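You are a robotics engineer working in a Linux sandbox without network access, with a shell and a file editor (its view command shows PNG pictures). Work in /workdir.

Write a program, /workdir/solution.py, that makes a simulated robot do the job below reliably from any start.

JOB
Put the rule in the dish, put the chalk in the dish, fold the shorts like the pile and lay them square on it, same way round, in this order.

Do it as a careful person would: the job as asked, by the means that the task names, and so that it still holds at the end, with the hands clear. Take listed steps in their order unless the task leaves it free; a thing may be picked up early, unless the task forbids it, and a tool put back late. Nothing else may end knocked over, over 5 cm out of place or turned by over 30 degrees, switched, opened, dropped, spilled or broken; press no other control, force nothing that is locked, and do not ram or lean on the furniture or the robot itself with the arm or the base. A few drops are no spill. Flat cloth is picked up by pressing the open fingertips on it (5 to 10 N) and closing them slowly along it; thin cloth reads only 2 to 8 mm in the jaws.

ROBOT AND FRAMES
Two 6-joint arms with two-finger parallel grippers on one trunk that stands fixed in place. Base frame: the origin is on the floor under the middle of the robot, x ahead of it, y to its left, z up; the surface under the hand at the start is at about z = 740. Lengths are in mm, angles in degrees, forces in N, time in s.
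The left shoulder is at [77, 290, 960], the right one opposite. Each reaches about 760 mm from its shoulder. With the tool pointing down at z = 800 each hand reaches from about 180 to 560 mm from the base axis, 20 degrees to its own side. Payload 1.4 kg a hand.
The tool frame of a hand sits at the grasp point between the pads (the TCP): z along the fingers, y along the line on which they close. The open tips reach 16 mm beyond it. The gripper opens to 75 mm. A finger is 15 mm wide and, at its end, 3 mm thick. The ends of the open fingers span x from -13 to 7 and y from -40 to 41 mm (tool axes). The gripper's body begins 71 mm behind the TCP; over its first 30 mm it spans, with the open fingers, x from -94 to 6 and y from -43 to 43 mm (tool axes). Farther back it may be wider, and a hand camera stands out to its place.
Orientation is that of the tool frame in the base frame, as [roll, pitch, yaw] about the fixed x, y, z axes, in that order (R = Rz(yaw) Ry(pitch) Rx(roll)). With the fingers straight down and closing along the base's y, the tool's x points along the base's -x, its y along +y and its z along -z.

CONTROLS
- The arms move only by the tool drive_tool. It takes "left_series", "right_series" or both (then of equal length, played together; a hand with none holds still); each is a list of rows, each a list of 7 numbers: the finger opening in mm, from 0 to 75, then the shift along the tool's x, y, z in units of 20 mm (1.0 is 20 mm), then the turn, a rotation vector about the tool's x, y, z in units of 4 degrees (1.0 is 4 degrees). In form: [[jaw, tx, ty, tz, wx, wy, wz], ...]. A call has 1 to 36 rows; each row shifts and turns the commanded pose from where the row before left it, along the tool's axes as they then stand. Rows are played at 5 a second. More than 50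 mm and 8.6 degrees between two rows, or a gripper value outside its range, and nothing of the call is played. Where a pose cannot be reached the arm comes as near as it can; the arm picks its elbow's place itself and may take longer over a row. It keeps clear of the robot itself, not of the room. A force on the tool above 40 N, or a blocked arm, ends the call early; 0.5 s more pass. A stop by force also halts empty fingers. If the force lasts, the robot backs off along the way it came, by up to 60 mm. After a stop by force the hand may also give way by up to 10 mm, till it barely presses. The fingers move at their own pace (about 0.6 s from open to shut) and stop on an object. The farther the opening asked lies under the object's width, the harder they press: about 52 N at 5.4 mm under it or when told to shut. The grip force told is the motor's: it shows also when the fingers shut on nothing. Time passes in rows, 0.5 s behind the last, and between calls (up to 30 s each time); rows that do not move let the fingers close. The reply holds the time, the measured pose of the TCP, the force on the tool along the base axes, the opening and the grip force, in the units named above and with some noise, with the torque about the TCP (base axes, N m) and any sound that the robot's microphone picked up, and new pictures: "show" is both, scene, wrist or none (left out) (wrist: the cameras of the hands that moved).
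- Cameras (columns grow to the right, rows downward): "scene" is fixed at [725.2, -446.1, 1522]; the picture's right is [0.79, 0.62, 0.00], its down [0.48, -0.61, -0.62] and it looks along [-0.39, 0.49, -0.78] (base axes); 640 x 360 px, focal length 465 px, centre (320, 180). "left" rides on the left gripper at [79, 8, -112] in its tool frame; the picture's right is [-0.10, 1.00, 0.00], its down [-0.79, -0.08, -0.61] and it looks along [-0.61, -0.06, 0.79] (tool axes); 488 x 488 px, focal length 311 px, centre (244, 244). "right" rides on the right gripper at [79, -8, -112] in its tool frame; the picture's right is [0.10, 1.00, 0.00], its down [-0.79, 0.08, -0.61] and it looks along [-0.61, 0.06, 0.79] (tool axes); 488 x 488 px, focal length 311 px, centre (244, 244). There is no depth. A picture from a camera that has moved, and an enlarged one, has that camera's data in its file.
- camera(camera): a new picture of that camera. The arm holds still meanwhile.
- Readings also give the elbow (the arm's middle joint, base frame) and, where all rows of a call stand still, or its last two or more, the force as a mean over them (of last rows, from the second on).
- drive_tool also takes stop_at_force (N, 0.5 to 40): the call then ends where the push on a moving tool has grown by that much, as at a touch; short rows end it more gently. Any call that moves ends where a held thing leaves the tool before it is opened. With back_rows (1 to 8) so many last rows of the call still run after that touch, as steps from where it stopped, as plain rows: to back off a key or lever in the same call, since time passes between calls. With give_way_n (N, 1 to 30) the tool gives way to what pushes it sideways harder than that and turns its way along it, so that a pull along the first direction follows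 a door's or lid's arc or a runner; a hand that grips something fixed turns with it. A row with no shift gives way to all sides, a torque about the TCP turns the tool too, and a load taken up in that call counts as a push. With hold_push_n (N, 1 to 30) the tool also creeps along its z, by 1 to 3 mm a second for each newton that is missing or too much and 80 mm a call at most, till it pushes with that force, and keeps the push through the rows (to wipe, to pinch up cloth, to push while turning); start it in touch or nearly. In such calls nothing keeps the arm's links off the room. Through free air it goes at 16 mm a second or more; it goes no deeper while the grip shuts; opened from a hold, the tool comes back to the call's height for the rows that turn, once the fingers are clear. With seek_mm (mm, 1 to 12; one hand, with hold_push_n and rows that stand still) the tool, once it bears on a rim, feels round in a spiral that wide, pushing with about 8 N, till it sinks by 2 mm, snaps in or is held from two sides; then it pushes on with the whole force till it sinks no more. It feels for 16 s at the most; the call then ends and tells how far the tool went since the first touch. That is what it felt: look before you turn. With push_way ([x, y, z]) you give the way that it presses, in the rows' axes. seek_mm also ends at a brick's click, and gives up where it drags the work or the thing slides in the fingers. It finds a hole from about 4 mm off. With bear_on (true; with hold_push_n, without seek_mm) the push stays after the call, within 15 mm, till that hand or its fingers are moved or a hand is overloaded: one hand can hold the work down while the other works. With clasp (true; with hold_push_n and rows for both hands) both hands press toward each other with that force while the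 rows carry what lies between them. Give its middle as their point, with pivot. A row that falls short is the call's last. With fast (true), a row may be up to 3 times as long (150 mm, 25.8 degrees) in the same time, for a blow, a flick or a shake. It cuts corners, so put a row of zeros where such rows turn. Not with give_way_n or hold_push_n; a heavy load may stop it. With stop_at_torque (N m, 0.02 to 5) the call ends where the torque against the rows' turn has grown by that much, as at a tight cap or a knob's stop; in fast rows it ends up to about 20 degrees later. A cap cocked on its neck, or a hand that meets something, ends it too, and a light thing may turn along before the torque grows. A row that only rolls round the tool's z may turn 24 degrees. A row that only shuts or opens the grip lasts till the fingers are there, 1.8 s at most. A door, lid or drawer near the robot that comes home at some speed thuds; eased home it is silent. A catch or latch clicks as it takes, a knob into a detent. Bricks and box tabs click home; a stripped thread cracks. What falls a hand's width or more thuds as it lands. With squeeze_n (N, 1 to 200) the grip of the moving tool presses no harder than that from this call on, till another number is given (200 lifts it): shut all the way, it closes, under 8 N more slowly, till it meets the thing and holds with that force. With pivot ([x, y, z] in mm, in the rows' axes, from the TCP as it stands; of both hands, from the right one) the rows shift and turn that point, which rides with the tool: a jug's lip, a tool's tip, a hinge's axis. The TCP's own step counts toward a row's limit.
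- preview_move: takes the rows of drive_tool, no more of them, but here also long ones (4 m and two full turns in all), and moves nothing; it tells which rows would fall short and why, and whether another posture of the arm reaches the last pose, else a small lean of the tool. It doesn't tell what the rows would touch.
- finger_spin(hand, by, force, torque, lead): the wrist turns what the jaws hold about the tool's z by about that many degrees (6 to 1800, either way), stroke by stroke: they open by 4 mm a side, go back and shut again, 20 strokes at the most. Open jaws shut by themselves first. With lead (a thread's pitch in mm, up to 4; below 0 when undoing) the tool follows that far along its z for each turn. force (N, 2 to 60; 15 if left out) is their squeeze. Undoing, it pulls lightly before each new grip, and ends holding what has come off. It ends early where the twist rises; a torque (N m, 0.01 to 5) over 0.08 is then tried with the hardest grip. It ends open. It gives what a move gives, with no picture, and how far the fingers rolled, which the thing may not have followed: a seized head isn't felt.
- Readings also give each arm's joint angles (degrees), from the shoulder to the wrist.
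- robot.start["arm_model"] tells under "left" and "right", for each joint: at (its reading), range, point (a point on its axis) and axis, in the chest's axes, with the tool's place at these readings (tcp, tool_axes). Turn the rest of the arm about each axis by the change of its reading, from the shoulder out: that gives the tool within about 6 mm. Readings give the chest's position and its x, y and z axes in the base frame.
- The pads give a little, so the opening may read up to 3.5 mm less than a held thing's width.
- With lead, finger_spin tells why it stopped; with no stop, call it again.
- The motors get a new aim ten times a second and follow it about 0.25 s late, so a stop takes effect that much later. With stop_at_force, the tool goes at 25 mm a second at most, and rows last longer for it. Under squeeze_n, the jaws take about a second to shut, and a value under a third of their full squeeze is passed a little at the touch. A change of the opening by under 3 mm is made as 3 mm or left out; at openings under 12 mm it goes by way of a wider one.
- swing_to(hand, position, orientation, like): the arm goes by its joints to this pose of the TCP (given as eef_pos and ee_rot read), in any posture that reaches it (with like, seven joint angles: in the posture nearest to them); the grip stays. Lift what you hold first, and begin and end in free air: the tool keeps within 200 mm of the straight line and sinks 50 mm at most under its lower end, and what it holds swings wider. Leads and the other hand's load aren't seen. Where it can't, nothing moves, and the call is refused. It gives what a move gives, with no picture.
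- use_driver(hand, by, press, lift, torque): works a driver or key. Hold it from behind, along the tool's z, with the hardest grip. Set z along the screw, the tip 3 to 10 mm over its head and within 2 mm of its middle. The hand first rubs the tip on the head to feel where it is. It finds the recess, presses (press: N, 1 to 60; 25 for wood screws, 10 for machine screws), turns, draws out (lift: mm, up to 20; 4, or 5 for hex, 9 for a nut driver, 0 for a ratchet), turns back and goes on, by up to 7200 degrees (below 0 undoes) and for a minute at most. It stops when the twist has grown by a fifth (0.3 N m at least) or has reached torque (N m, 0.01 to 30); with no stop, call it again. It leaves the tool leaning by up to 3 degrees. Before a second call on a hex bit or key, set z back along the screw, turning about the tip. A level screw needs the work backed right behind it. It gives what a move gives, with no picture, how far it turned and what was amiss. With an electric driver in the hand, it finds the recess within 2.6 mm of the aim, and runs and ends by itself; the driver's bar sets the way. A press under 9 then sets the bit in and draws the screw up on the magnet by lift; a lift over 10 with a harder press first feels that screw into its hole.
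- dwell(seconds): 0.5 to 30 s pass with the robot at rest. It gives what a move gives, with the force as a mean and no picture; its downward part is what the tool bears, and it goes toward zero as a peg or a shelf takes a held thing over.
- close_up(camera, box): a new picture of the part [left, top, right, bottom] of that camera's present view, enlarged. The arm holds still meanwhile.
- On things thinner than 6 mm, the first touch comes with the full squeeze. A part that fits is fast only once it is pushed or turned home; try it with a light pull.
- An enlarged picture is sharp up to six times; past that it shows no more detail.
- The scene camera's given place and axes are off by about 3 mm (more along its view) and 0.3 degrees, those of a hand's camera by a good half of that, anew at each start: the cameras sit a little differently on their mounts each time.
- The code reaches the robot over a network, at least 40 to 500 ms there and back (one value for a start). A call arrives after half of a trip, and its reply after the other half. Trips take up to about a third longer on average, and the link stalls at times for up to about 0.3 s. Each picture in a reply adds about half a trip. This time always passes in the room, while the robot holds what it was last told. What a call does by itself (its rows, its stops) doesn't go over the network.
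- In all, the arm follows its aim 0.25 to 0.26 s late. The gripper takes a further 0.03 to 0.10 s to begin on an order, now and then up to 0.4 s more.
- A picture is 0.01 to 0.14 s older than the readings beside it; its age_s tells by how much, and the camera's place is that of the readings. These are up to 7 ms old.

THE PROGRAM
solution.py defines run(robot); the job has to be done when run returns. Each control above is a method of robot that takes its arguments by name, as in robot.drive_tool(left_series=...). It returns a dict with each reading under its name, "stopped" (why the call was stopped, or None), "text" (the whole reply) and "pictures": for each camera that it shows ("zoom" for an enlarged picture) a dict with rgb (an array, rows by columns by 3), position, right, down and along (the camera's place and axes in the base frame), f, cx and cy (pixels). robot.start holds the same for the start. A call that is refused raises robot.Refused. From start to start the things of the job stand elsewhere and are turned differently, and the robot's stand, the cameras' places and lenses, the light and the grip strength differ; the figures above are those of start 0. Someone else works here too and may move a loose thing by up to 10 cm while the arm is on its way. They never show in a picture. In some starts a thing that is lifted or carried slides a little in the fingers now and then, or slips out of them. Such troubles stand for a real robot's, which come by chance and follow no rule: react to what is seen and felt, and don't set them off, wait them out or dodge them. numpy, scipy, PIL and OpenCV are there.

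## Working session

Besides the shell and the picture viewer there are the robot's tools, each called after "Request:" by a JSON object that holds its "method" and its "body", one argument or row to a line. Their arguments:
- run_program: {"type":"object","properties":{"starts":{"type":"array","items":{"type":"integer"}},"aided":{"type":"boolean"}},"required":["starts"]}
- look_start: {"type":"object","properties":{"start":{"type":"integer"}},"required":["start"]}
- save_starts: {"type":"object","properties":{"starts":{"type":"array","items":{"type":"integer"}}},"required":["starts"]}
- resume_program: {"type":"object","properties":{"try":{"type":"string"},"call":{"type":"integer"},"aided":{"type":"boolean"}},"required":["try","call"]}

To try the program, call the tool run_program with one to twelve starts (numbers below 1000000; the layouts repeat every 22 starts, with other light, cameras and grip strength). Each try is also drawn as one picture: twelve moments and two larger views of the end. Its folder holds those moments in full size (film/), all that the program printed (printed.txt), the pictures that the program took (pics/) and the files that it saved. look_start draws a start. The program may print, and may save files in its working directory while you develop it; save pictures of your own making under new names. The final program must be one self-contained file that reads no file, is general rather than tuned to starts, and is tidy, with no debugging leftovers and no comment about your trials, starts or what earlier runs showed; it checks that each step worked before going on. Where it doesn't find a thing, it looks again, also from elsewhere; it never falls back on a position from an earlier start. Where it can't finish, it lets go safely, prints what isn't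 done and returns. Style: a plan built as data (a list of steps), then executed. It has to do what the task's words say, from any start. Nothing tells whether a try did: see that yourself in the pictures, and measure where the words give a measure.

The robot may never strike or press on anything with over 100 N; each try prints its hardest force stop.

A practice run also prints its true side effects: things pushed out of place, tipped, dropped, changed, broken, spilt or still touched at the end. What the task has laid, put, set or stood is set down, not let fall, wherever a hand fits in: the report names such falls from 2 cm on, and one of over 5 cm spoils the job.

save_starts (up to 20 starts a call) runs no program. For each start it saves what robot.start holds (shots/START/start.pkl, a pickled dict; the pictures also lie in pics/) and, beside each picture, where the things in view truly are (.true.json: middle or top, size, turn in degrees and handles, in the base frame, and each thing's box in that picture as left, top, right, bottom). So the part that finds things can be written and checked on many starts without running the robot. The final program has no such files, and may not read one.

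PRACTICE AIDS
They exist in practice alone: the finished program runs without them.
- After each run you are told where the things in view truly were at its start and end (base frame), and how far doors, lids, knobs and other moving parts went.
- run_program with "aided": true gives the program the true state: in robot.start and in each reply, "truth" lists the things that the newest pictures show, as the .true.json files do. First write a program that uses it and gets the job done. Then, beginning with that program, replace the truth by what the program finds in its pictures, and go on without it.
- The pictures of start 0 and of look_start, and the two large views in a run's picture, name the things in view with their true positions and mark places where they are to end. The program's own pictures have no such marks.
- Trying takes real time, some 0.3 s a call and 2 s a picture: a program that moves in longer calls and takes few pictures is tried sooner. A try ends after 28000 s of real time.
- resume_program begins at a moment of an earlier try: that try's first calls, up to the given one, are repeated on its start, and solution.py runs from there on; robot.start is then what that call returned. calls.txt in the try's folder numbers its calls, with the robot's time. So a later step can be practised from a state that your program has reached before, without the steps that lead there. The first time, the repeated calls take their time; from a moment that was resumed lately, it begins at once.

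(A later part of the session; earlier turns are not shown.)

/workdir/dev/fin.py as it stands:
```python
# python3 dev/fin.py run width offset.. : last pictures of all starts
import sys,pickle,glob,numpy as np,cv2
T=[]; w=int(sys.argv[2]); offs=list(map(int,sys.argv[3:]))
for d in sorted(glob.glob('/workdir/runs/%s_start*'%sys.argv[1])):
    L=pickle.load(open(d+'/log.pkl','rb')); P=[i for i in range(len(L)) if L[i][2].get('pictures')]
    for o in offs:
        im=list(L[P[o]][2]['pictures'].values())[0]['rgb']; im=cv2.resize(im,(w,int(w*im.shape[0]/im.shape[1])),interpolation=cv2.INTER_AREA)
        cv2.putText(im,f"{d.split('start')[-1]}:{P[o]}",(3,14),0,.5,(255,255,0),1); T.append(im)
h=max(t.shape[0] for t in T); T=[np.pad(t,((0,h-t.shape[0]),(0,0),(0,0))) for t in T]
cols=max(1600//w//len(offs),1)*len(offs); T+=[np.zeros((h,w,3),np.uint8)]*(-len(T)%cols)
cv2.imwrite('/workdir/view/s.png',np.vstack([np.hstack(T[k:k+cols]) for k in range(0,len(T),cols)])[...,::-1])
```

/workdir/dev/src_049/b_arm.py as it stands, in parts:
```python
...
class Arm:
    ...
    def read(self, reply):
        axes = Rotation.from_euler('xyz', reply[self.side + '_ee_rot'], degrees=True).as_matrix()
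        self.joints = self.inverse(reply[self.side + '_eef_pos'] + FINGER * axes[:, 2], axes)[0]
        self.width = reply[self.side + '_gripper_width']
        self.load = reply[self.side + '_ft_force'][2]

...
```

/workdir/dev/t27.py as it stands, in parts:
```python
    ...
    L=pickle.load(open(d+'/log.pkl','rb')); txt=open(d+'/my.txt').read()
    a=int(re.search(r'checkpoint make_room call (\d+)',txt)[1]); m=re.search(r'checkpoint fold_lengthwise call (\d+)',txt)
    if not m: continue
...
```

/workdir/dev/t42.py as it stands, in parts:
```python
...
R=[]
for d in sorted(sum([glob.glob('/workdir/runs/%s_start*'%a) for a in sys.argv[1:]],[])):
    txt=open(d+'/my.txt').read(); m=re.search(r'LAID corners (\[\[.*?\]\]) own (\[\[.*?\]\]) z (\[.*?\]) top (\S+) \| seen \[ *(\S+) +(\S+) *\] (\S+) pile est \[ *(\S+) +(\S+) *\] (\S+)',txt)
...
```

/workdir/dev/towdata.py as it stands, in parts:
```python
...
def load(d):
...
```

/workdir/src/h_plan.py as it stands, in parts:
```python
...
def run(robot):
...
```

View /workdir/view/s.png

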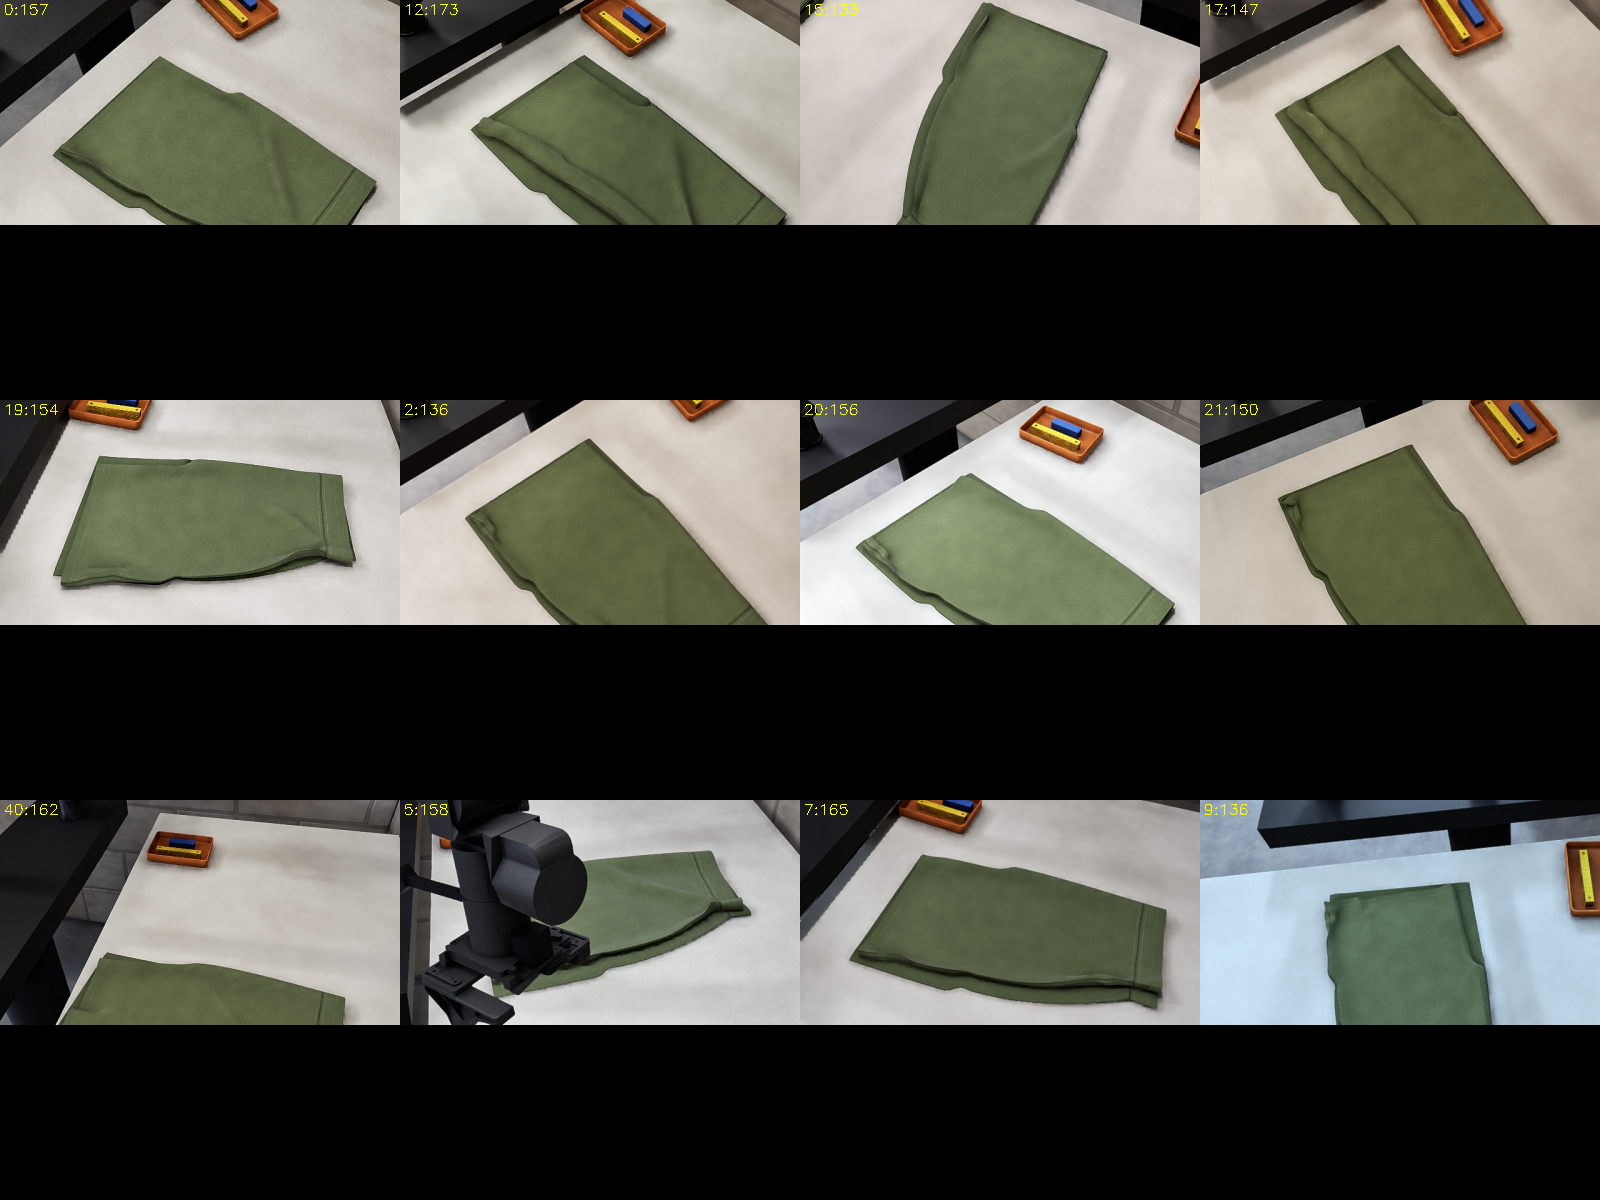

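```bash
cd /workdir && cat dev/tl.py dev/pv.py; python3 dev/tl.py runs/050_start17 122 150; grep -n "track\|S1" runs/050_start17/my.txt | head -20
```

```text
exec(open('/workdir/dev/off.py').read())
d=sys.argv[1]; a,b=int(sys.argv[2]),int(sys.argv[3]); sides=sys.argv[4:] or SIDES
L=pickle.load(open(d+'/log.pkl','rb'))
for i,(n,kw,r) in enumerate(L):
    if a<=i<=b:
        s=f'{i} {n} '
        if 'left_eef_pos' in r:
            s+=f"t{r['clock']} "
            for side in sides:
                if side+'_series' not in kw: continue
                R=Rotation.from_euler('xyz',r[side+'_ee_rot'],degrees=True).as_matrix()
                e=Rotation.from_matrix(R@np.diag([-1.,1,-1])).as_euler('ZXY',degrees=True)
                s+=f"{side[0]} n{len(kw[side+'_series'])} tip{(r[side+'_eef_pos']+16*R[:,2]).round()} ypr{np.round([e[0],-e[2],e[1]])} F{np.round(r[side+'_ft_force'])} w{r[side+'_gripper_width']} "
            s+=' '.join(k for k in kw if 'series' not in k and k!='push_way')+(' STOP' if r['stopped'] else '')
        else: s+=str(kw.get('camera'))
        print(s)
# python3 dev/pv.py run cols width call[:cam] ...
import sys,pickle,numpy as np,cv2
L=pickle.load(open(sys.argv[1]+'/log.pkl','rb')); cols,w=int(sys.argv[2]),int(sys.argv[3]); T=[]
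sel=[]
for a in sys.argv[4:]:
    if '-' in a:
        a,*cam=a.split(':'); x,y=map(int,a.split('-')); sel+=[(i,c) for i in range(x,min(y+1,len(L))) for c in L[i][2].get('pictures',{}) if not cam or c in cam[0].split(',')]
    else: sel+=[(int(a),c) for c in L[int(a)][2].get('pictures',{})]
for i,c in sel:
    im=L[i][2]['pictures'][c]['rgb']; im=cv2.resize(im,(w,int(w*im.shape[0]/im.shape[1])),interpolation=cv2.INTER_AREA); cv2.putText(im,f'{i} {c}',(3,14),0,.45,(255,255,0),1); T.append(im)
rows=[]
for k in range(0,len(T),cols):
    r=T[k:k+cols]; h=max(t.shape[0] for t in r); r=[np.pad(t,((0,h-t.shape[0]),(0,0),(0,0))) for t in r]; rows.append(np.hstack(r+[np.zeros((h,w,3),np.uint8)]*(cols-len(r))))
cv2.imwrite('/workdir/view/s.png',np.vstack(rows)[...,::-1]); print(len(T))
122 drive_tool t213.1 l n5 tip[254. -20. 745.] ypr[-7. -5. -7.] F[ 1. -1. 10.] w11.6 squeeze_n hold_push_n
123 drive_tool t214.6 l n3 tip[258. -16. 763.] ypr[-7. -4. -6.] F[ 0. -1. -2.] w3.6 
124 drive_tool t219.4 r n20 tip[ 581. -122.  853.] ypr[-0. 29. -1.] F[-6. -2.  0.] w75.2 
125 camera right
126 drive_tool t221.9 r n7 tip[ 593. -120.  757.] ypr[-2. 29. -1.] F[-6. -2.  2.] w56.0 
127 drive_tool t223.4 r n4 tip[ 600. -119.  760.] ypr[-2. 30. -0.] F[-8. -2.  1.] w56.0 
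128 drive_tool t224.8 r n3 tip[ 597. -120.  752.] ypr[-2. 29. -0.] F[0. 1. 2.] w56.0 hold_push_n
129 drive_tool t226.1 r n3 tip[ 597. -120.  744.] ypr[-2. 29. -1.] F[-4. -1.  7.] w56.0 hold_push_n
130 drive_tool t227.4 r n3 tip[ 597. -120.  743.] ypr[-2. 29. -1.] F[-8. -2. 11.] w56.0 hold_push_n
131 drive_tool t231.8 r n5 tip[ 602. -126.  744.] ypr[-3. 31. -2.] F[-0. -1.  9.] w4.4 squeeze_n hold_push_n
132 drive_tool t233.1 r n3 tip[ 598. -124.  757.] ypr[-3. 30. -1.] F[ 0. -0. -3.] w4.4 
133 drive_tool t236.4 l n12 tip[336. 152. 987.] ypr[-10.   9. -49.] F[-3. -1. -2.] w3.6 r n12 tip[669.  79. 905.] ypr[28. 61.  3.] F[-9. -6. -0.] w4.4 
134 drive_tool t240.2 l n15 tip[ 294. -151.  905.] ypr[-12.   8. -66.] F[-1.  3.  1.] w3.6 r n15 tip[ 662. -135.  851.] ypr[26. 37. -6.] F[-1.  0.  2.] w4.4 
135 camera left
136 camera right
137 camera scene
138 drive_tool t244.5 l n12 tip[ 309. -254.  773.] ypr[ -9.  10. -65.] F[-2.  5.  3.] w3.6 r n12 tip[ 678. -166.  756.] ypr[ 24.  35. -23.] F[-5. -2.  3.] w4.4 
139 drive_tool t246.4 l n6 tip[ 310. -254.  773.] ypr[ -9.  10. -65.] F[-2.  5.  3.] w3.6 r n6 tip[ 680. -168.  756.] ypr[  9.  40. -25.] F[-12.  -4.   3.] w4.4 
140 drive_tool t248.0 l n4 tip[ 308. -251.  768.] ypr[ -8.   9. -64.] F[ 6. -2. -3.] w3.6 r n4 tip[ 680. -168.  758.] ypr[  9.  39. -25.] F[-12.  -3.   2.] w4.0 
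141 drive_tool t249.6 l n4 tip[ 307. -251.  772.] ypr[ -8.  10. -64.] F[ 5. -1. -3.] w3.6 r n4 tip[ 680. -167.  759.] ypr[  9.  39. -25.] F[-12.  -4.   2.] w4.0 
142 drive_tool t251.2 l n4 tip[ 302. -252.  792.] ypr[ -8.   9. -65.] F[ 1. -0. -2.] w29.6 r n4 tip[ 685. -165.  769.] ypr[  8.  41. -25.] F[11.  4. -2.] w30.4 
143 drive_tool t252.7 l n4 tip[ 303. -251.  793.] ypr[ -7.   8. -65.] F[-1.  1. -3.] w29.6 r n4 tip[ 684. -166.  772.] ypr[  8.  41. -25.] F[ 9.  3. -3.] w30.4 
144 drive_tool t255.3 l n9 tip[ 301. -331.  826.] ypr[ -9.   9. -65.] F[ 0.  1. -1.] w29.6 r n9 tip[ 688. -246.  807.] ypr[  7.  42. -25.] F[ 7.  2. -2.] w30.4 
145 drive_tool t257.1 l n5 tip[ 302. -280.  925.] ypr[ -7.   8. -66.] F[ 3. -6. -1.] w29.6 r n5 tip[ 648. -228.  916.] ypr[  8.  42. -25.] F[ 1. -1. -2.] w30.4 
146 drive_tool t261.4 l n18 tip[ 293.  296. 1004.] ypr[-1. 15. -1.] F[2. 0. 2.] w74.4 r n18 tip[ 285. -603.  990.] ypr[-46.  14.   0.] F[ 2. -3.  2.] w75.2 
147 close_up scene
148 drive_tool t262.7 l n1 tip[ 290.  297. 1004.] ypr[-2. 14. -1.] F[ 3. -1.  1.] w74.4 
149 drive_tool t265.7 r n11 tip[ 357. -282.  944.] ypr[-96. -25.  -4.] F[ 4. -2.  0.] w75.2 
150 camera right
9:   track 112 F(362.9 -310.3 -5.3) -> F(362.3 -309.2 -5.2) sd [0.4 0.3 0.1] z 745.8 truth [[-183, 321], [-182, -314], [297, -193], [296, 200], [297, 5]]
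10:   track 112 F(362.3 -309.2 -5.2) -> F(361.5 -308.6 -5.1) sd [1.9 0.9 0.4] z 744.0 truth [[-182, 321], [-181, -314], [298, -194], [297, 199], [298, 4]]
11:   track 112 F(362.3 -309.2 -5.2) -> F(365.4 -309.6 -5.2) sd [1.9 1.4 0.4] z 744.0 truth [[-186, 321], [-185, -313], [294, -193], [293, 200], [294, 5]]
14:   track 117 F(361.5 -308.6 -5.1) -> F(360.9 -310.6 -5.4) sd [1.5 0.8 0.3] z 744.0 truth [[-183, 322], [-179, -313], [299, -190], [296, 202], [299, 8]]
15:   track 125 F(365.4 -309.6 -5.2) -> F(356.4 -299.5 -6.7) sd [2.8 2.6 0.6] z 743.9 truth [[-154, 314], [-163, -324], [301, -187], [294, 203], [296, 11]]
16:   track 137 F(445.0 -28.0 -5.0) -> F(449.0 -1.1 -0.4) sd [1.  0.7 0.2] z 743.8 truth [[-165, -138], [-180, -316], [298, -190], [262, -87], [294, -18]]
17:S1 result hem [ 5.5 63. ] waist [-4.9 -8. ] z [756. 742. 744. 767.] top 771.0
20:   track 158 F(449.0 -1.1 -0.4) -> F(450.6 -0.7 -0.1) sd [0.7 0.4 0.2] z 745.6 truth [[-177, -252], [-183, -315], [296, -193], [291, -201], [292, -9]]
23:   track 175 F(492.0 -662.0 -5.1) -> F(492.8 -663.0 -5.0) sd [0.8 0.6 0.2] z 759.0 truth [[-255, 390], [-255, 327], [211, 489], [207, 481], [192, 672]]
31:   track 198 F(714.0 -21.4 45.9) -> F(710.1 -29.3 47.9) sd [1.5 2.3 0.7] z 748.8 truth [[-283, -55], [-255, -164], [-120, -125], [-134, -132], [4, -6]]
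33:   track 202 F(688.0 -54.2 50.0) -> F(675.1 -44.4 53.1) sd [1.4 2.  0.7] z 747.5 truth [[-283, -65], [-252, -175], [-116, -130], [-134, -139], [0, -5]]
35:   track 206 F(646.9 -88.8 58.5) -> F(626.3 -80.8 62.6) sd [1.  1.8 0.7] z 748.5 truth [[-282, -67], [-252, -177], [-113, -132], [-131, -137], [1, -5]]
37:   track 210 F(611.2 -127.7 66.3) -> F(587.1 -122.0 70.7) sd [0.8 1.5 0.6] z 748.9 truth [[-283, -70], [-252, -179], [-113, -135], [-131, -140], [1, -7]]
39:   track 214 F(581.7 -168.2 72.8) -> F(565.0 -169.3 75.9) sd [0.8 1.6 0.6] z 749.9 truth [[-285, -69], [-254, -177], [-115, -134], [-134, -143], [0, -5]]
41:   track 218 F(563.5 -237.5 76.2) -> F(537.8 -239.2 80.9) sd [0.8 1.5 0.6] z 750.5 truth [[-286, -67], [-257, -177], [-116, -134], [-135, -146], [-2, -7]]
43:   track 222 F(543.9 -302.3 78.7) -> F(518.6 -307.8 82.9) sd [0.9 1.9 0.7] z 749.3 truth [[-287, -66], [-260, -175], [-116, -136], [-135, -147], [-2, -7]]
45:   track 226 F(529.4 -356.6 78.0) -> F(511.0 -362.5 80.5) sd [1.2 2.2 0.8] z 749.0 truth [[-285, -71], [-256, -181], [-114, -139], [-134, -152], [-1, -10]]
47:   track 230 F(521.8 -414.6 74.7) -> F(515.1 -417.4 76.2) sd [2.2 3.  0.9] z 749.0 truth [[-277, -66], [-258, -175], [-113, -137], [-129, -147], [0, -8]]
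49:   track 234 F(537.9 -468.4 65.8) -> F(529.5 -465.3 68.0) sd [2.3 3.8 1.1] z 748.4 truth [[-241, -70], [-251, -170], [-108, -133], [-122, -139], [4, -2]]
51:   track 238 F(542.5 -523.2 57.8) -> F(538.2 -522.7 57.0) sd [3.3 5.3 1.7] z 748.5 truth [[-203, -101], [-235, -176], [-110, -134], [-125, -149], [5, -7]]
```

```bash
cd /workdir && python3 dev/tl.py runs/050_start12 148 175;  python3 dev/tl.py runs/050_start2 112 138
```

```text
148 drive_tool t221.9 l n3 tip[253. -34. 742.] ypr[-8. -2. -4.] F[-1.  4. 11.] w56.8 hold_push_n
149 drive_tool t227.2 l n5 tip[251. -44. 744.] ypr[-8. -3. -7.] F[-2.  0.  8.] w3.4 squeeze_n hold_push_n
150 drive_tool t228.4 l n3 tip[256. -40. 760.] ypr[-8. -1. -5.] F[ 1. -2. -3.] w3.4 
151 drive_tool t233.0 r n20 tip[ 574. -130.  869.] ypr[-4. 34.  0.] F[-6. -1. -0.] w75.1 
152 camera right
153 drive_tool t235.1 r n7 tip[ 593. -125.  775.] ypr[-7. 34.  0.] F[-6. -3.  2.] w56.1 
154 drive_tool t236.3 r n3 tip[ 594. -125.  766.] ypr[-7. 34.  0.] F[-4. -1.  2.] w56.1 hold_push_n
155 drive_tool t237.5 r n3 tip[ 595. -125.  757.] ypr[-7. 34.  0.] F[-5. -3.  2.] w56.1 hold_push_n
156 drive_tool t238.7 r n3 tip[ 598. -125.  753.] ypr[-7. 35.  0.] F[-8. -2.  8.] w56.1 hold_push_n
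157 drive_tool t243.7 r n5 tip[ 604. -130.  754.] ypr[-8. 36. -1.] F[-1. -1. 10.] w4.4 squeeze_n hold_push_n
158 drive_tool t244.9 r n3 tip[ 599. -128.  767.] ypr[-7. 35. -0.] F[-1. -1. -2.] w4.4 
159 drive_tool t248.5 l n14 tip[331. 149. 983.] ypr[-12.  10. -47.] F[-3. -1. -2.] w3.4 r n14 tip[665.  84. 932.] ypr[22. 63.  7.] F[-9. -5. -1.] w4.1 
160 drive_tool t252.2 l n15 tip[ 288. -159.  909.] ypr[-16.  13. -66.] F[-2.  3.  1.] w3.4 r n15 tip[ 661. -131.  867.] ypr[20. 41. -6.] F[-10.  -2.  -2.] w4.1 
161 camera left
162 camera right
163 camera scene
164 drive_tool t255.6 l n12 tip[ 306. -260.  779.] ypr[-11.  14. -65.] F[-1.  4.  3.] w3.4 r n12 tip[ 678. -160.  772.] ypr[ 16.  40. -23.] F[-10.  -3.   3.] w4.1 
165 drive_tool t257.4 l n6 tip[ 307. -261.  778.] ypr[-11.  14. -65.] F[-0.  2.  3.] w3.4 r n6 tip[ 680. -161.  773.] ypr[  0.  46. -23.] F[-10.  -5.   2.] w4.1 
166 drive_tool t258.8 l n4 tip[ 305. -260.  775.] ypr[-10.  14. -65.] F[ 4. -2. -1.] w3.4 r n4 tip[ 679. -160.  776.] ypr[  0.  46. -23.] F[-3. -2. -2.] w4.1 
167 drive_tool t260.2 l n4 tip[ 304. -259.  778.] ypr[-10.  14. -65.] F[ 5. -3. -5.] w3.4 r n4 tip[ 679. -159.  780.] ypr[  0.  46. -23.] F[ 1. -0. -4.] w4.1 
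168 drive_tool t261.6 l n4 tip[ 299. -260.  800.] ypr[-10.  13. -65.] F[ 1. -3. -3.] w30.6 r n4 tip[ 684. -157.  800.] ypr[ -1.  48. -23.] F[ 8.  4. -2.] w30.3 
169 drive_tool t263.0 l n4 tip[ 301. -260.  800.] ypr[-10.  13. -65.] F[ 1. -2. -3.] w30.6 r n4 tip[ 678. -160.  797.] ypr[ -0.  47. -23.] F[ 9.  4. -2.] w30.3 
170 drive_tool t265.7 l n10 tip[ 295. -340.  833.] ypr[-11.  13. -66.] F[ 0. -1. -4.] w30.6 r n10 tip[ 682. -241.  831.] ypr[ -2.  49. -23.] F[-2. -1. -3.] w30.3 
171 drive_tool t267.4 l n5 tip[ 297. -286.  931.] ypr[-10.  12. -66.] F[ 2. -6. -2.] w30.6 r n5 tip[ 639. -226.  940.] ypr[ -1.  49. -23.] F[ 5.  1. -2.] w30.3 
172 drive_tool t271.6 l n18 tip[ 297.  296. 1009.] ypr[-1. 17.  1.] F[ 1. -1.  2.] w74.5 r n18 tip[ 266. -615.  996.] ypr[-52.  17.  -3.] F[ 2. -3.  1.] w74.8 
173 close_up scene
174 drive_tool t272.5 l n1 tip[ 293.  297. 1009.] ypr[-2. 17.  1.] F[2. 0. 2.] w74.5 
175 drive_tool t275.3 r n11 tip[ 359. -288.  940.] ypr[-90. -19.  -4.] F[ 3. -1.  1.] w74.8 
112 drive_tool t197.6 l n5 tip[310.  38. 743.] ypr[-6. -5. -5.] F[ 4. -1.  9.] w7.2 squeeze_n hold_push_n
113 drive_tool t199.4 l n3 tip[314.  41. 761.] ypr[-6. -4. -3.] F[-0.  0. -2.] w3.6 
114 drive_tool t204.8 r n23 tip[628. -68. 859.] ypr[-8. 41. -1.] F[-9. -4. -0.] w75.2 
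115 camera right
116 drive_tool t207.1 r n7 tip[641. -61. 768.] ypr[-8. 41. -1.] F[-6. -4.  2.] w56.0 
117 drive_tool t208.4 r n3 tip[642. -61. 759.] ypr[-8. 41. -0.] F[-5. -2.  2.] w56.0 hold_push_n
118 drive_tool t209.7 r n3 tip[643. -61. 751.] ypr[-8. 42. -1.] F[-9. -4.  3.] w56.0 hold_push_n
119 drive_tool t211.0 r n3 tip[644. -61. 749.] ypr[-9. 42. -1.] F[-7. -2. 10.] w56.0 hold_push_n
120 drive_tool t216.1 r n5 tip[654. -66. 750.] ypr[-10.  45.  -1.] F[-9. -4.  9.] w4.0 squeeze_n hold_push_n
121 drive_tool t217.4 r n3 tip[645. -64. 758.] ypr[-9. 42. -1.] F[ 8.  5. -2.] w4.0 
122 drive_tool t220.5 l n11 tip[334. 151. 981.] ypr[ -8.   5. -47.] F[-4. -2. -2.] w3.6 r n11 tip[667.  79. 904.] ypr[20. 60. 10.] F[-9. -5.  0.] w4.0 
123 drive_tool t224.2 l n15 tip[ 295. -154.  899.] ypr[ -9.   6. -65.] F[-2.  4.  1.] w3.6 r n15 tip[ 653. -132.  843.] ypr[18. 37. -6.] F[-8. -2.  0.] w4.0 
124 camera left
125 camera right
126 camera scene
127 drive_tool t228.4 l n13 tip[ 310. -271.  767.] ypr[ -4.   7. -64.] F[-1.  5.  4.] w3.6 r n13 tip[ 670. -175.  754.] ypr[ 16.  37. -23.] F[-4.  1.  5.] w3.6 
128 drive_tool t230.3 l n6 tip[ 313. -273.  768.] ypr[ -5.   8. -64.] F[1. 3. 3.] w3.6 r n6 tip[ 673. -177.  756.] ypr[ -0.  42. -25.] F[-2.  0.  3.] w3.6 
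129 drive_tool t231.8 l n4 tip[ 310. -273.  767.] ypr[ -5.   8. -64.] F[ 5. -2. -3.] w3.6 r n4 tip[ 673. -177.  758.] ypr[ -0.  42. -25.] F[-3. -0. -1.] w3.6 
130 drive_tool t233.3 l n4 tip[ 308. -273.  768.] ypr[ -5.   8. -64.] F[ 7. -4. -2.] w3.6 r n4 tip[ 670. -178.  762.] ypr[  0.  41. -25.] F[-2. -0. -2.] w3.6 
131 drive_tool t234.8 l n4 tip[ 302. -273.  789.] ypr[ -5.   7. -64.] F[ 3. -4. -3.] w29.6 r n4 tip[ 678. -175.  782.] ypr[ -1.  43. -24.] F[-1. -1. -2.] w29.6 
132 drive_tool t236.3 l n4 tip[ 304. -272.  790.] ypr[ -4.   7. -64.] F[ 0. -1. -3.] w29.6 r n4 tip[ 672. -177.  780.] ypr[ -0.  42. -25.] F[10.  4. -3.] w29.6 
133 drive_tool t238.8 l n9 tip[ 301. -352.  822.] ypr[ -5.   6. -64.] F[ 0.  1. -3.] w29.6 r n9 tip[ 675. -257.  811.] ypr[ -2.  43. -24.] F[-1. -0. -4.] w29.6 
134 drive_tool t240.6 l n5 tip[ 303. -300.  922.] ypr[ -4.   7. -65.] F[ 3. -6. -1.] w29.6 r n5 tip[ 639. -240.  923.] ypr[ -1.  43. -24.] F[ 1. -1. -2.] w29.6 
135 drive_tool t245.2 l n19 tip[ 291.  297. 1003.] ypr[-1. 13.  1.] F[3. 0. 2.] w75.2 r n19 tip[ 267. -601.  987.] ypr[-53.  13.  -3.] F[ 1. -1. -1.] w74.4 
136 close_up scene
137 drive_tool t246.3 l n1 tip[ 289.  297. 1002.] ypr[-1. 13.  1.] F[ 2. -0.  2.] w75.2 
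138 drive_tool t249.1 r n10 tip[ 346. -303.  934.] ypr[-101.  -19.   -8.] F[ 4. -2.  0.] w74.4 
```

```bash
cd /workdir && python3 dev/pv.py runs/050_start17 3 520 135-137 147-154
```

```text
6
```

View /workdir/view/s.png

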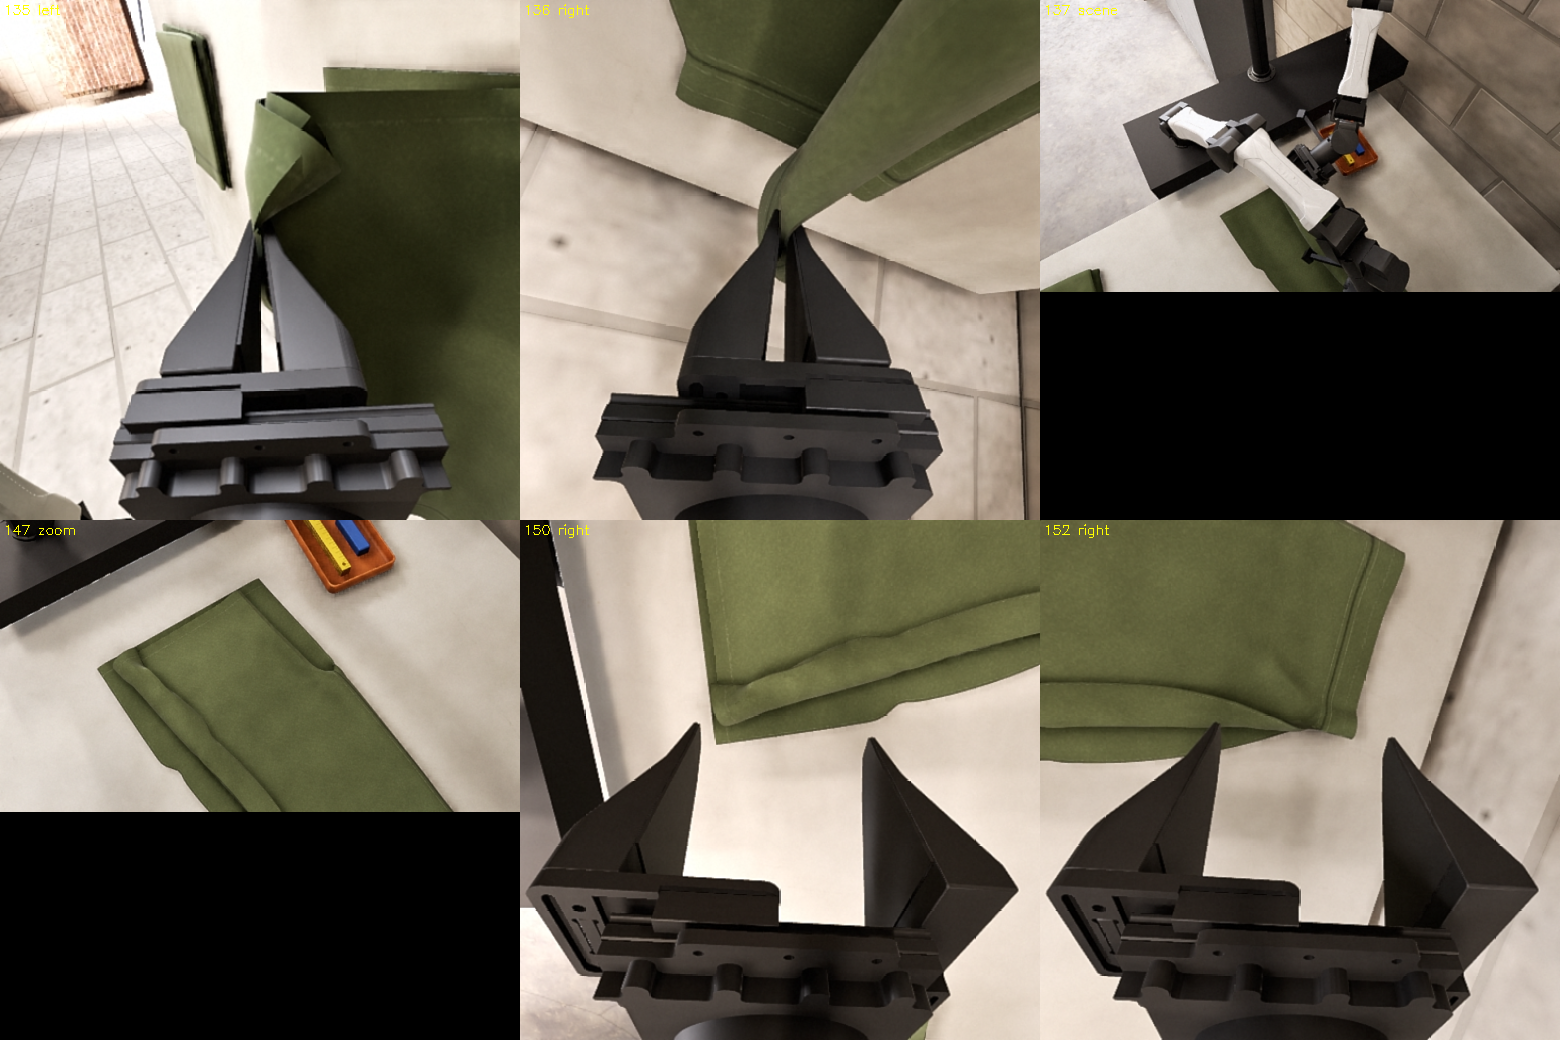

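```bash
cd /workdir && python3 dev/fin.py 050 400 -3; for r in 040 041 042 043 044 045 046 047 048 049 050; do echo -n "$r: "; grep -h "S1 result" runs/${r}_start*/my.txt 2>/dev/null | sed -E 's/S1 result hem \[ *(\S+) +(\S+) *\].*top (\S+)/\2(\3)/' | tr '\n' ' '; echo; done; diff dev/src_042/f_cloth.py src/f_cloth.py | head -60
```

```text
040: 15.2(767.0) -2.8(773.0) 52.6(777.0) -7.2(765.0) -36.1(780.0) -11.(767.0) -1.3(768.0) 27.7(778.0) 17.(777.0) 8.(770.0) 26.7(773.0) 4.8(770.0) 
041: 0.8(767.0) 5.(770.0) -2.8(766.0) 14.1(769.0) 9.8(771.0) 13.1(768.0) 6.(772.0) 11.2(769.0) 13.6(768.0) 5.1(772.0) 29.9(766.0) -12.5(777.0) 
042: 10.1(769.0) -3.6(772.0) 17.1(770.0) 2.5(770.0) -16.4(767.0) 12.(769.0) -7.1(770.0) 2.2(771.0) -5.8(775.0) 7.9(769.0) -4.7(769.0) -7.4(768.0) 
043: 20.9(772.0) -13.7(771.0) 33.(772.0) 13.1(767.0) -4.8(770.0) 2.8(769.0) 5.3(769.0) 7.2(767.0) 20.4(772.0) 29.6(772.0) 8.3(768.0) -12.7(769.0) 
044: -8.7(770.0) 11.8(769.0) 25.1(771.0) 
045: 
046: 
047: 
048: 
049: 7.9(773.0) -16.7(771.0) 17.7(773.0) 4.(771.0) 9.1(770.0) -13.8(769.0) 13.8(767.0) 5.1(769.0) 19.8(772.0) 28.7(771.0) 21.(767.0) -2.5(767.0) 
050: 14.9(777.0) 33.(773.0) 23.9(771.0) 63.(771.0) -17.9(769.0) 11.1(774.0) 14.9(766.0) 6.4(768.0) 20.1(771.0) 24.(772.0) 12.2(768.0) -0.2(772.0) 
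30,36c30,37
< def stroke(hands, start, shift):
<     """Slides cloth by pressing the open fingertips of the left hand on it, from the frame start on."""
<     pose = hands.arms['left'].reach(raised(start.origin, TABLE + 6), start.angle, 10, jaw=75, level=20.)
<     hands.travel(left=backed(pose, 30, 70))
<     hands.settle(left=backed(pose, 0, 12))
<     hands.touch('left', 8)
<     goal = hands.pose('left').tip[:2] + shift
---
> def stroke(hands, side, start, shift, turn=0., level=TABLE, force=8, jaw=75):
>     """Slides and turns cloth that lies on this level, by pressing open fingertips on it at the frame start."""
>     pose = hands.arms[side].reach(raised(start.origin, level + 18), start.angle, 0, jaw=jaw, level=20.)
>     hands.travel(**{side: backed(pose, 30, 60)})
>     hands.settle(**{side: pose})
>     goal = hands.pose(side).tip[:2] + shift
>     hands.touch(side, force)
>     axes = Rotation.from_euler('z', turn, degrees=True).as_matrix() @ hands.aimed(side).axes
38c39
<         rest = goal - hands.pose('left').tip[:2]
---
>         rest = goal - hands.pose(side).tip[:2]
41,43c42,45
<         pose = hands.aimed('left')
<         hands.move(dict(left=[pose._replace(tip=pose.tip + raised(rest, 0))]), 6., **hands.pressing('left', 8))
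<     hands.move(dict(left=[backed(hands.pose('left'), 0, 5), backed(hands.pose('left'), 0, 70)]), 15.)
---
>         hands.move({side: [Pose(hands.aimed(side).tip + raised(rest, 0), axes, None)]}, 6.,
>                    **hands.pressing(side, force))
>     hands.move({side: [Pose(hands.pose(side).tip + 10 * UP, axes, None)]}, 15.)
>     hands.withdraw(side)
79d80
<     hands.park('left')
80a82
>         hands.park(*SIDES)
89c91
<             stroke(hands, job.frame.moved(-30, 75), -min(.6 * too_far + 10, 80) * job.frame.u)
---
>             stroke(hands, 'left', job.frame.moved(-30, 75), -min(.6 * too_far + 10, 80) * job.frame.u)
91c93
<             stroke(hands, seam_place(job, 'left', 62), (gap - FINGER_ROOM - 12) * job.frame.v)
---
>             stroke(hands, 'right', job.frame.moved(10, -70), (gap - FINGER_ROOM - 12) * job.frame.v)
122c124
<     slack = dict(left=(-8, -1, 0), right=(12, -8, 0))
---
>     slack = dict(left=(-8, 9, 0), right=(12, 0, 0))
185c187
<         stroke(job.hands, job.frame.moved(120, -60), (lack + 50) * job.frame.v)
---
>         stroke(job.hands, 'left', job.frame.moved(120, -60), (lack + 50) * job.frame.v)
196c198
<     places = dict(left=(crease + TUNE['skew'], TUNE['lv']), right=(crease - TUNE['skew'], 30 - shorts.side(crease)))
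---
>     places = dict(left=(crease + TUNE['skew'], -40), right=(crease - TUNE['skew'], 30 - shorts.side(crease)))
201c203
<                                              frame.angle - 87, pitch[side], roll + (roll == 0 and side == 'left') * TUNE['lr'], jaw, level=1 + 20 * (roll == 0))
---
>                                              frame.angle - 87, pitch[side], roll, jaw, level=1 + 20 * (roll == 0))
```

View /workdir/view/s.png

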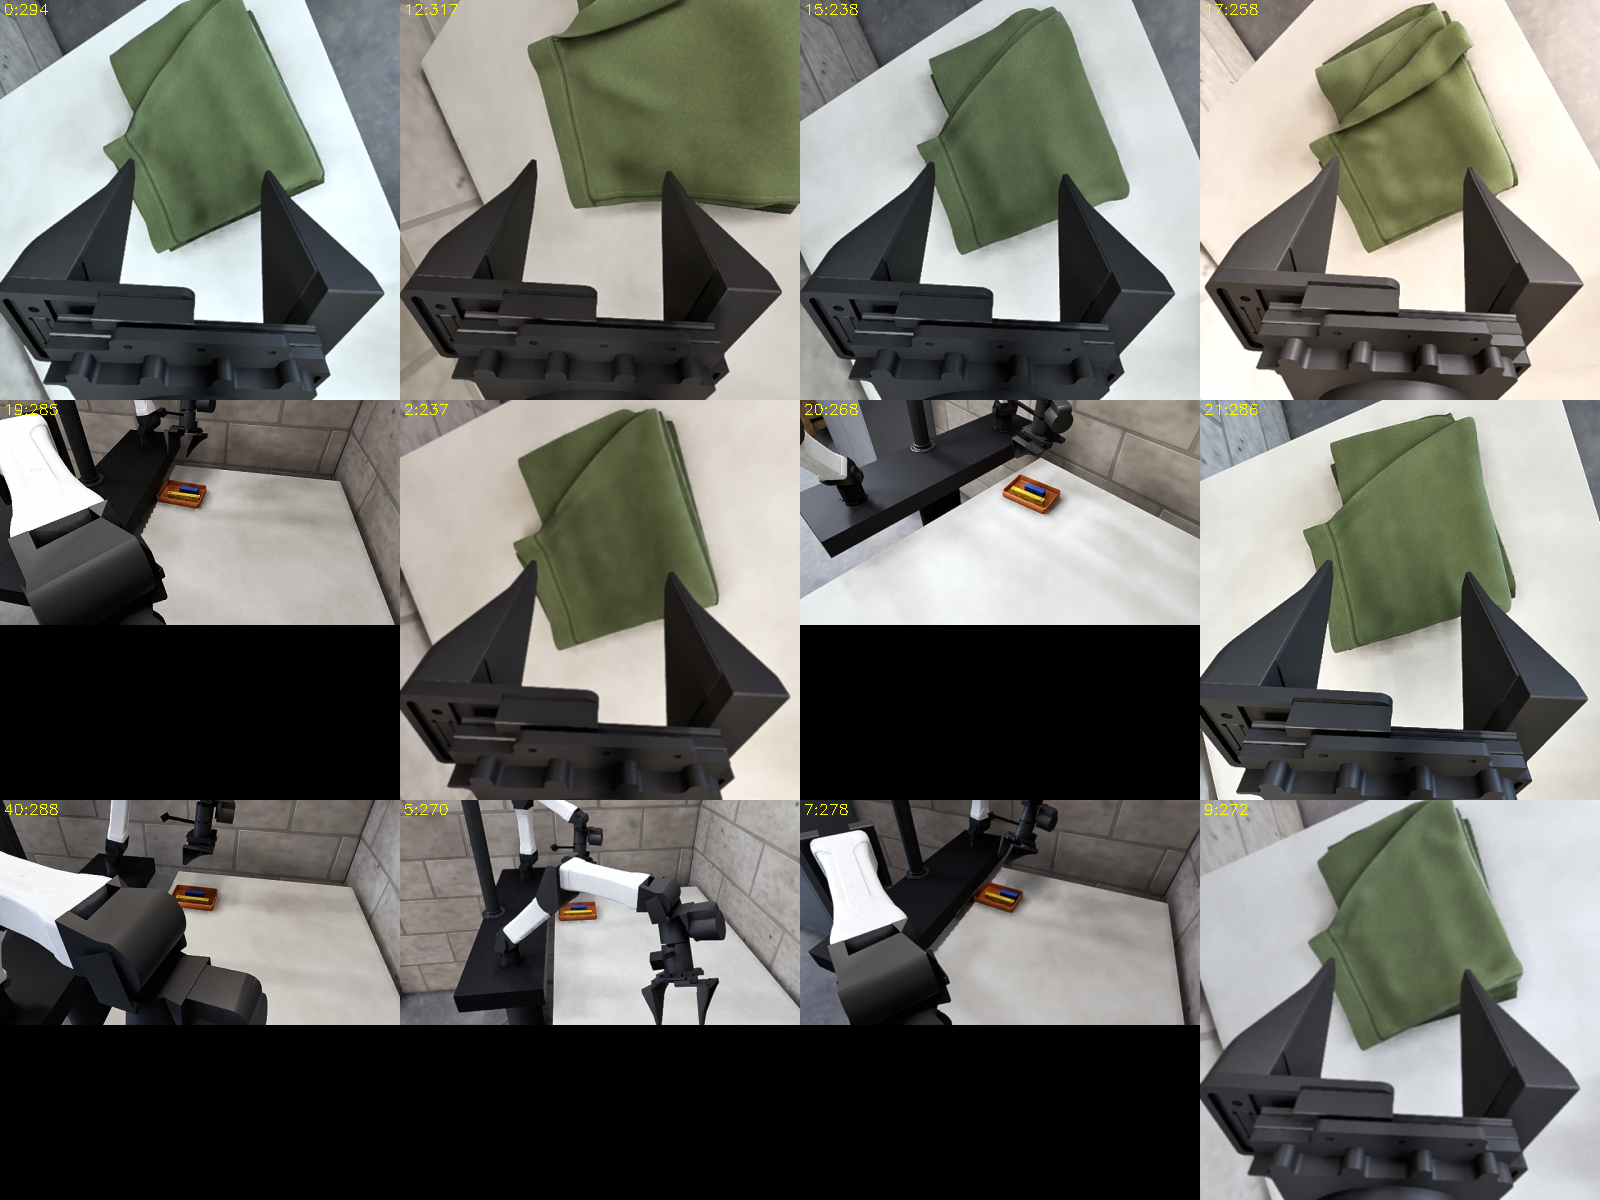

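```bash
cd /workdir && cat > dev/s1c.py <<'E'
# python3 dev/s1c.py width run.. : first right-hand picture after the lengthwise fold
import sys,pickle,glob,re,numpy as np,cv2
T=[]; w=int(sys.argv[1])
for d in sum([sorted(glob.glob('/workdir/runs/%s_start*'%r)) for r in sys.argv[2:]],[]):
    m=re.search(r'checkpoint fold_lengthwise call (\d+)',open(d+'/my.txt').read())
    if not m: continue
    L=pickle.load(open(d+'/log.pkl','rb')); b=int(m[1])
    after=[i for i in range(b,len(L)) if L[i][2].get('pictures')]
    if not after: continue
    im=list(L[after[0]][2]['pictures'].values())[0]['rgb'][:290]; im=cv2.resize(im,(w,int(w*290/488)),interpolation=cv2.INTER_AREA)
    cv2.putText(im,d.split('/')[-1].replace('_start',':'),(3,14),0,.5,(255,255,0),1); T.append(im)
cols=1600//w
T+=[T[0]*0]*(-len(T)%cols)
cv2.imwrite('/workdir/view/s.png',np.vstack([np.hstack(T[k:k+cols]) for k in range(0,len(T),cols)])[...,::-1])
E
python3 dev/s1c.py 266 041 042 043 049
```

```text
(no output)
```

View /workdir/view/s.png

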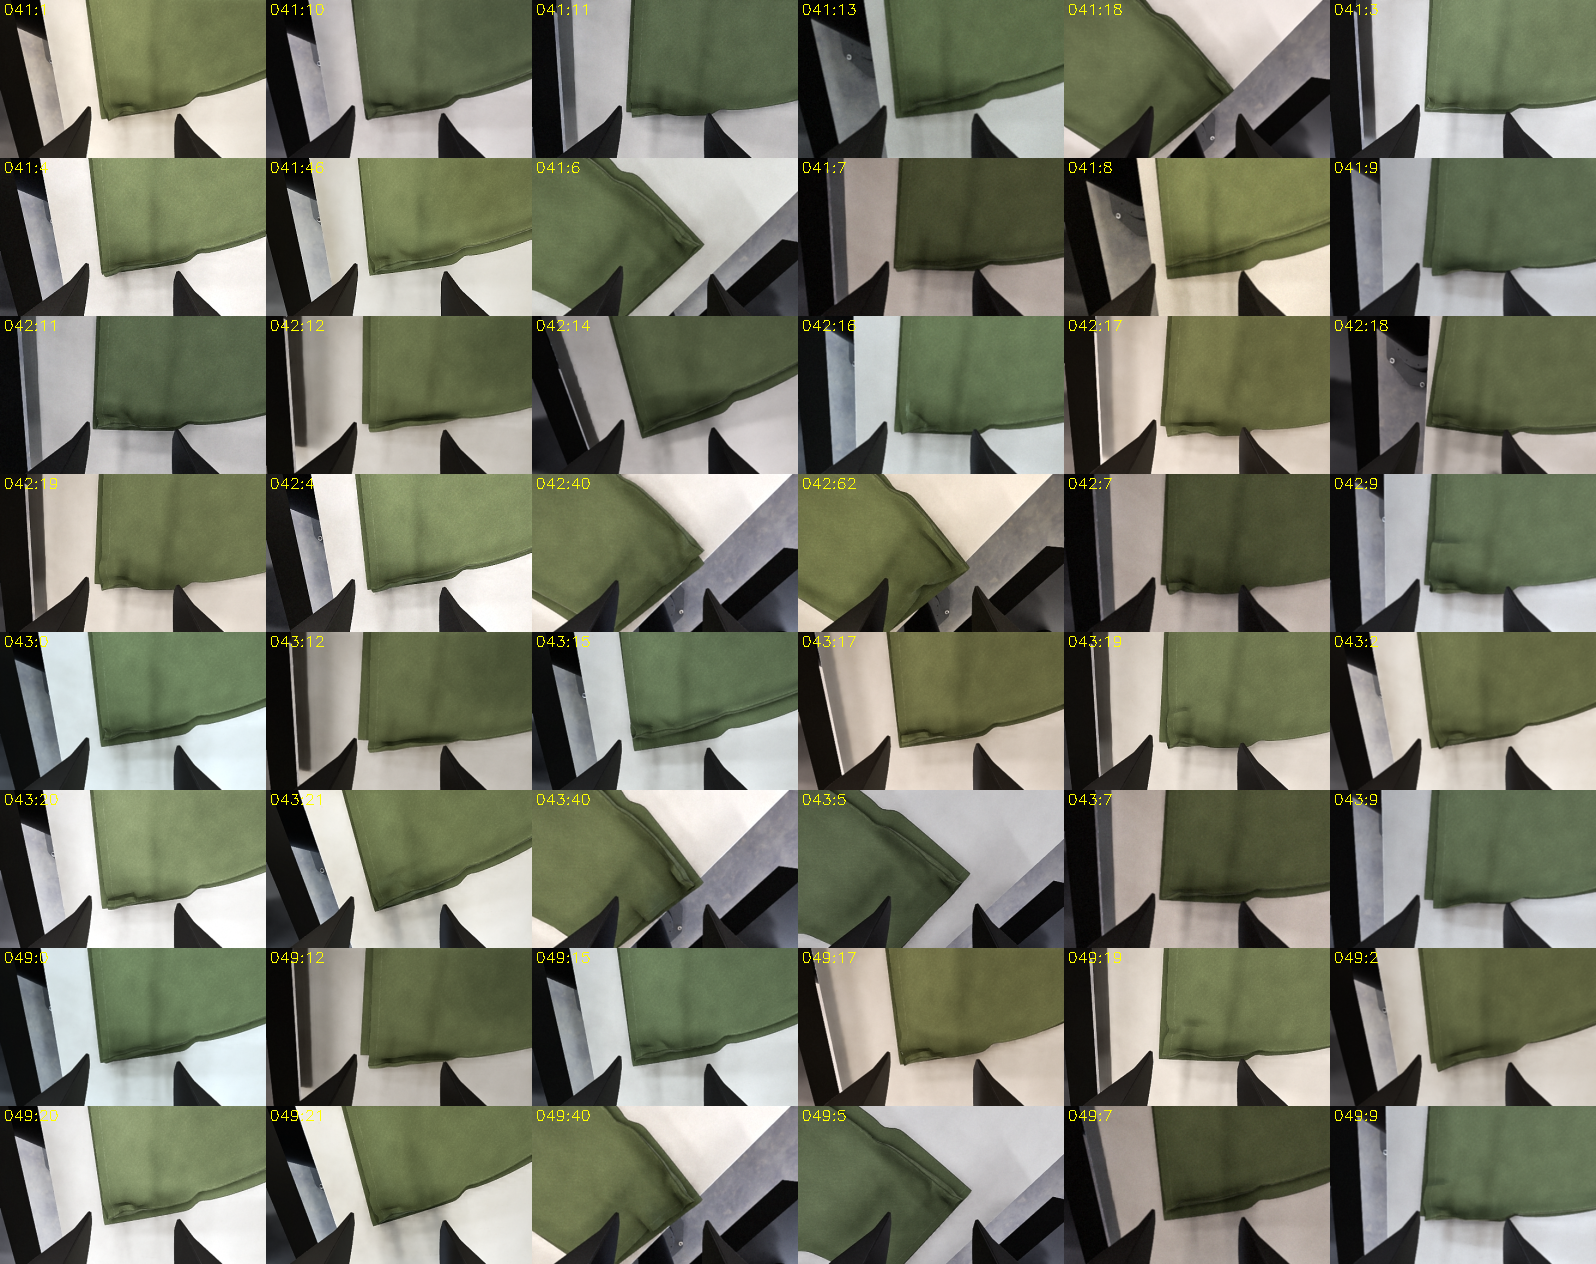

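```bash
cd /workdir && cat > dev/s1d.py <<'E'
# python3 dev/s1d.py width cam run.. : hand picture in the middle of the lengthwise fold
import sys,pickle,glob,re,numpy as np,cv2
T=[]; w=int(sys.argv[1]); cam=sys.argv[2]
for d in sum([sorted(glob.glob('/workdir/runs/%s_start*'%r)) for r in sys.argv[3:]],[]):
    m=re.search(r'checkpoint fold_lengthwise call (\d+)',open(d+'/my.txt').read())
    if not m: continue
    L=pickle.load(open(d+'/log.pkl','rb')); b=int(m[1])
    i=[i for i in range(b) if cam in L[i][2].get('pictures',{})][-1]
    im=L[i][2]['pictures'][cam]['rgb'][40:290,130:380]; im=cv2.resize(im,(w,w),interpolation=cv2.INTER_AREA); im=(255*(im/255.)**.7).astype(np.uint8)
    cv2.putText(im,d.split('/')[-1].replace('_start',':'),(3,14),0,.5,(255,0,0),1); T.append(im)
cols=1600//w
T+=[T[0]*0]*(-len(T)%cols)
cv2.imwrite('/workdir/view/s.png',np.vstack([np.hstack(T[k:k+cols]) for k in range(0,len(T),cols)])[...,::-1])
E
python3 dev/s1d.py 266 left 049 050
```

```text
(no output)
```

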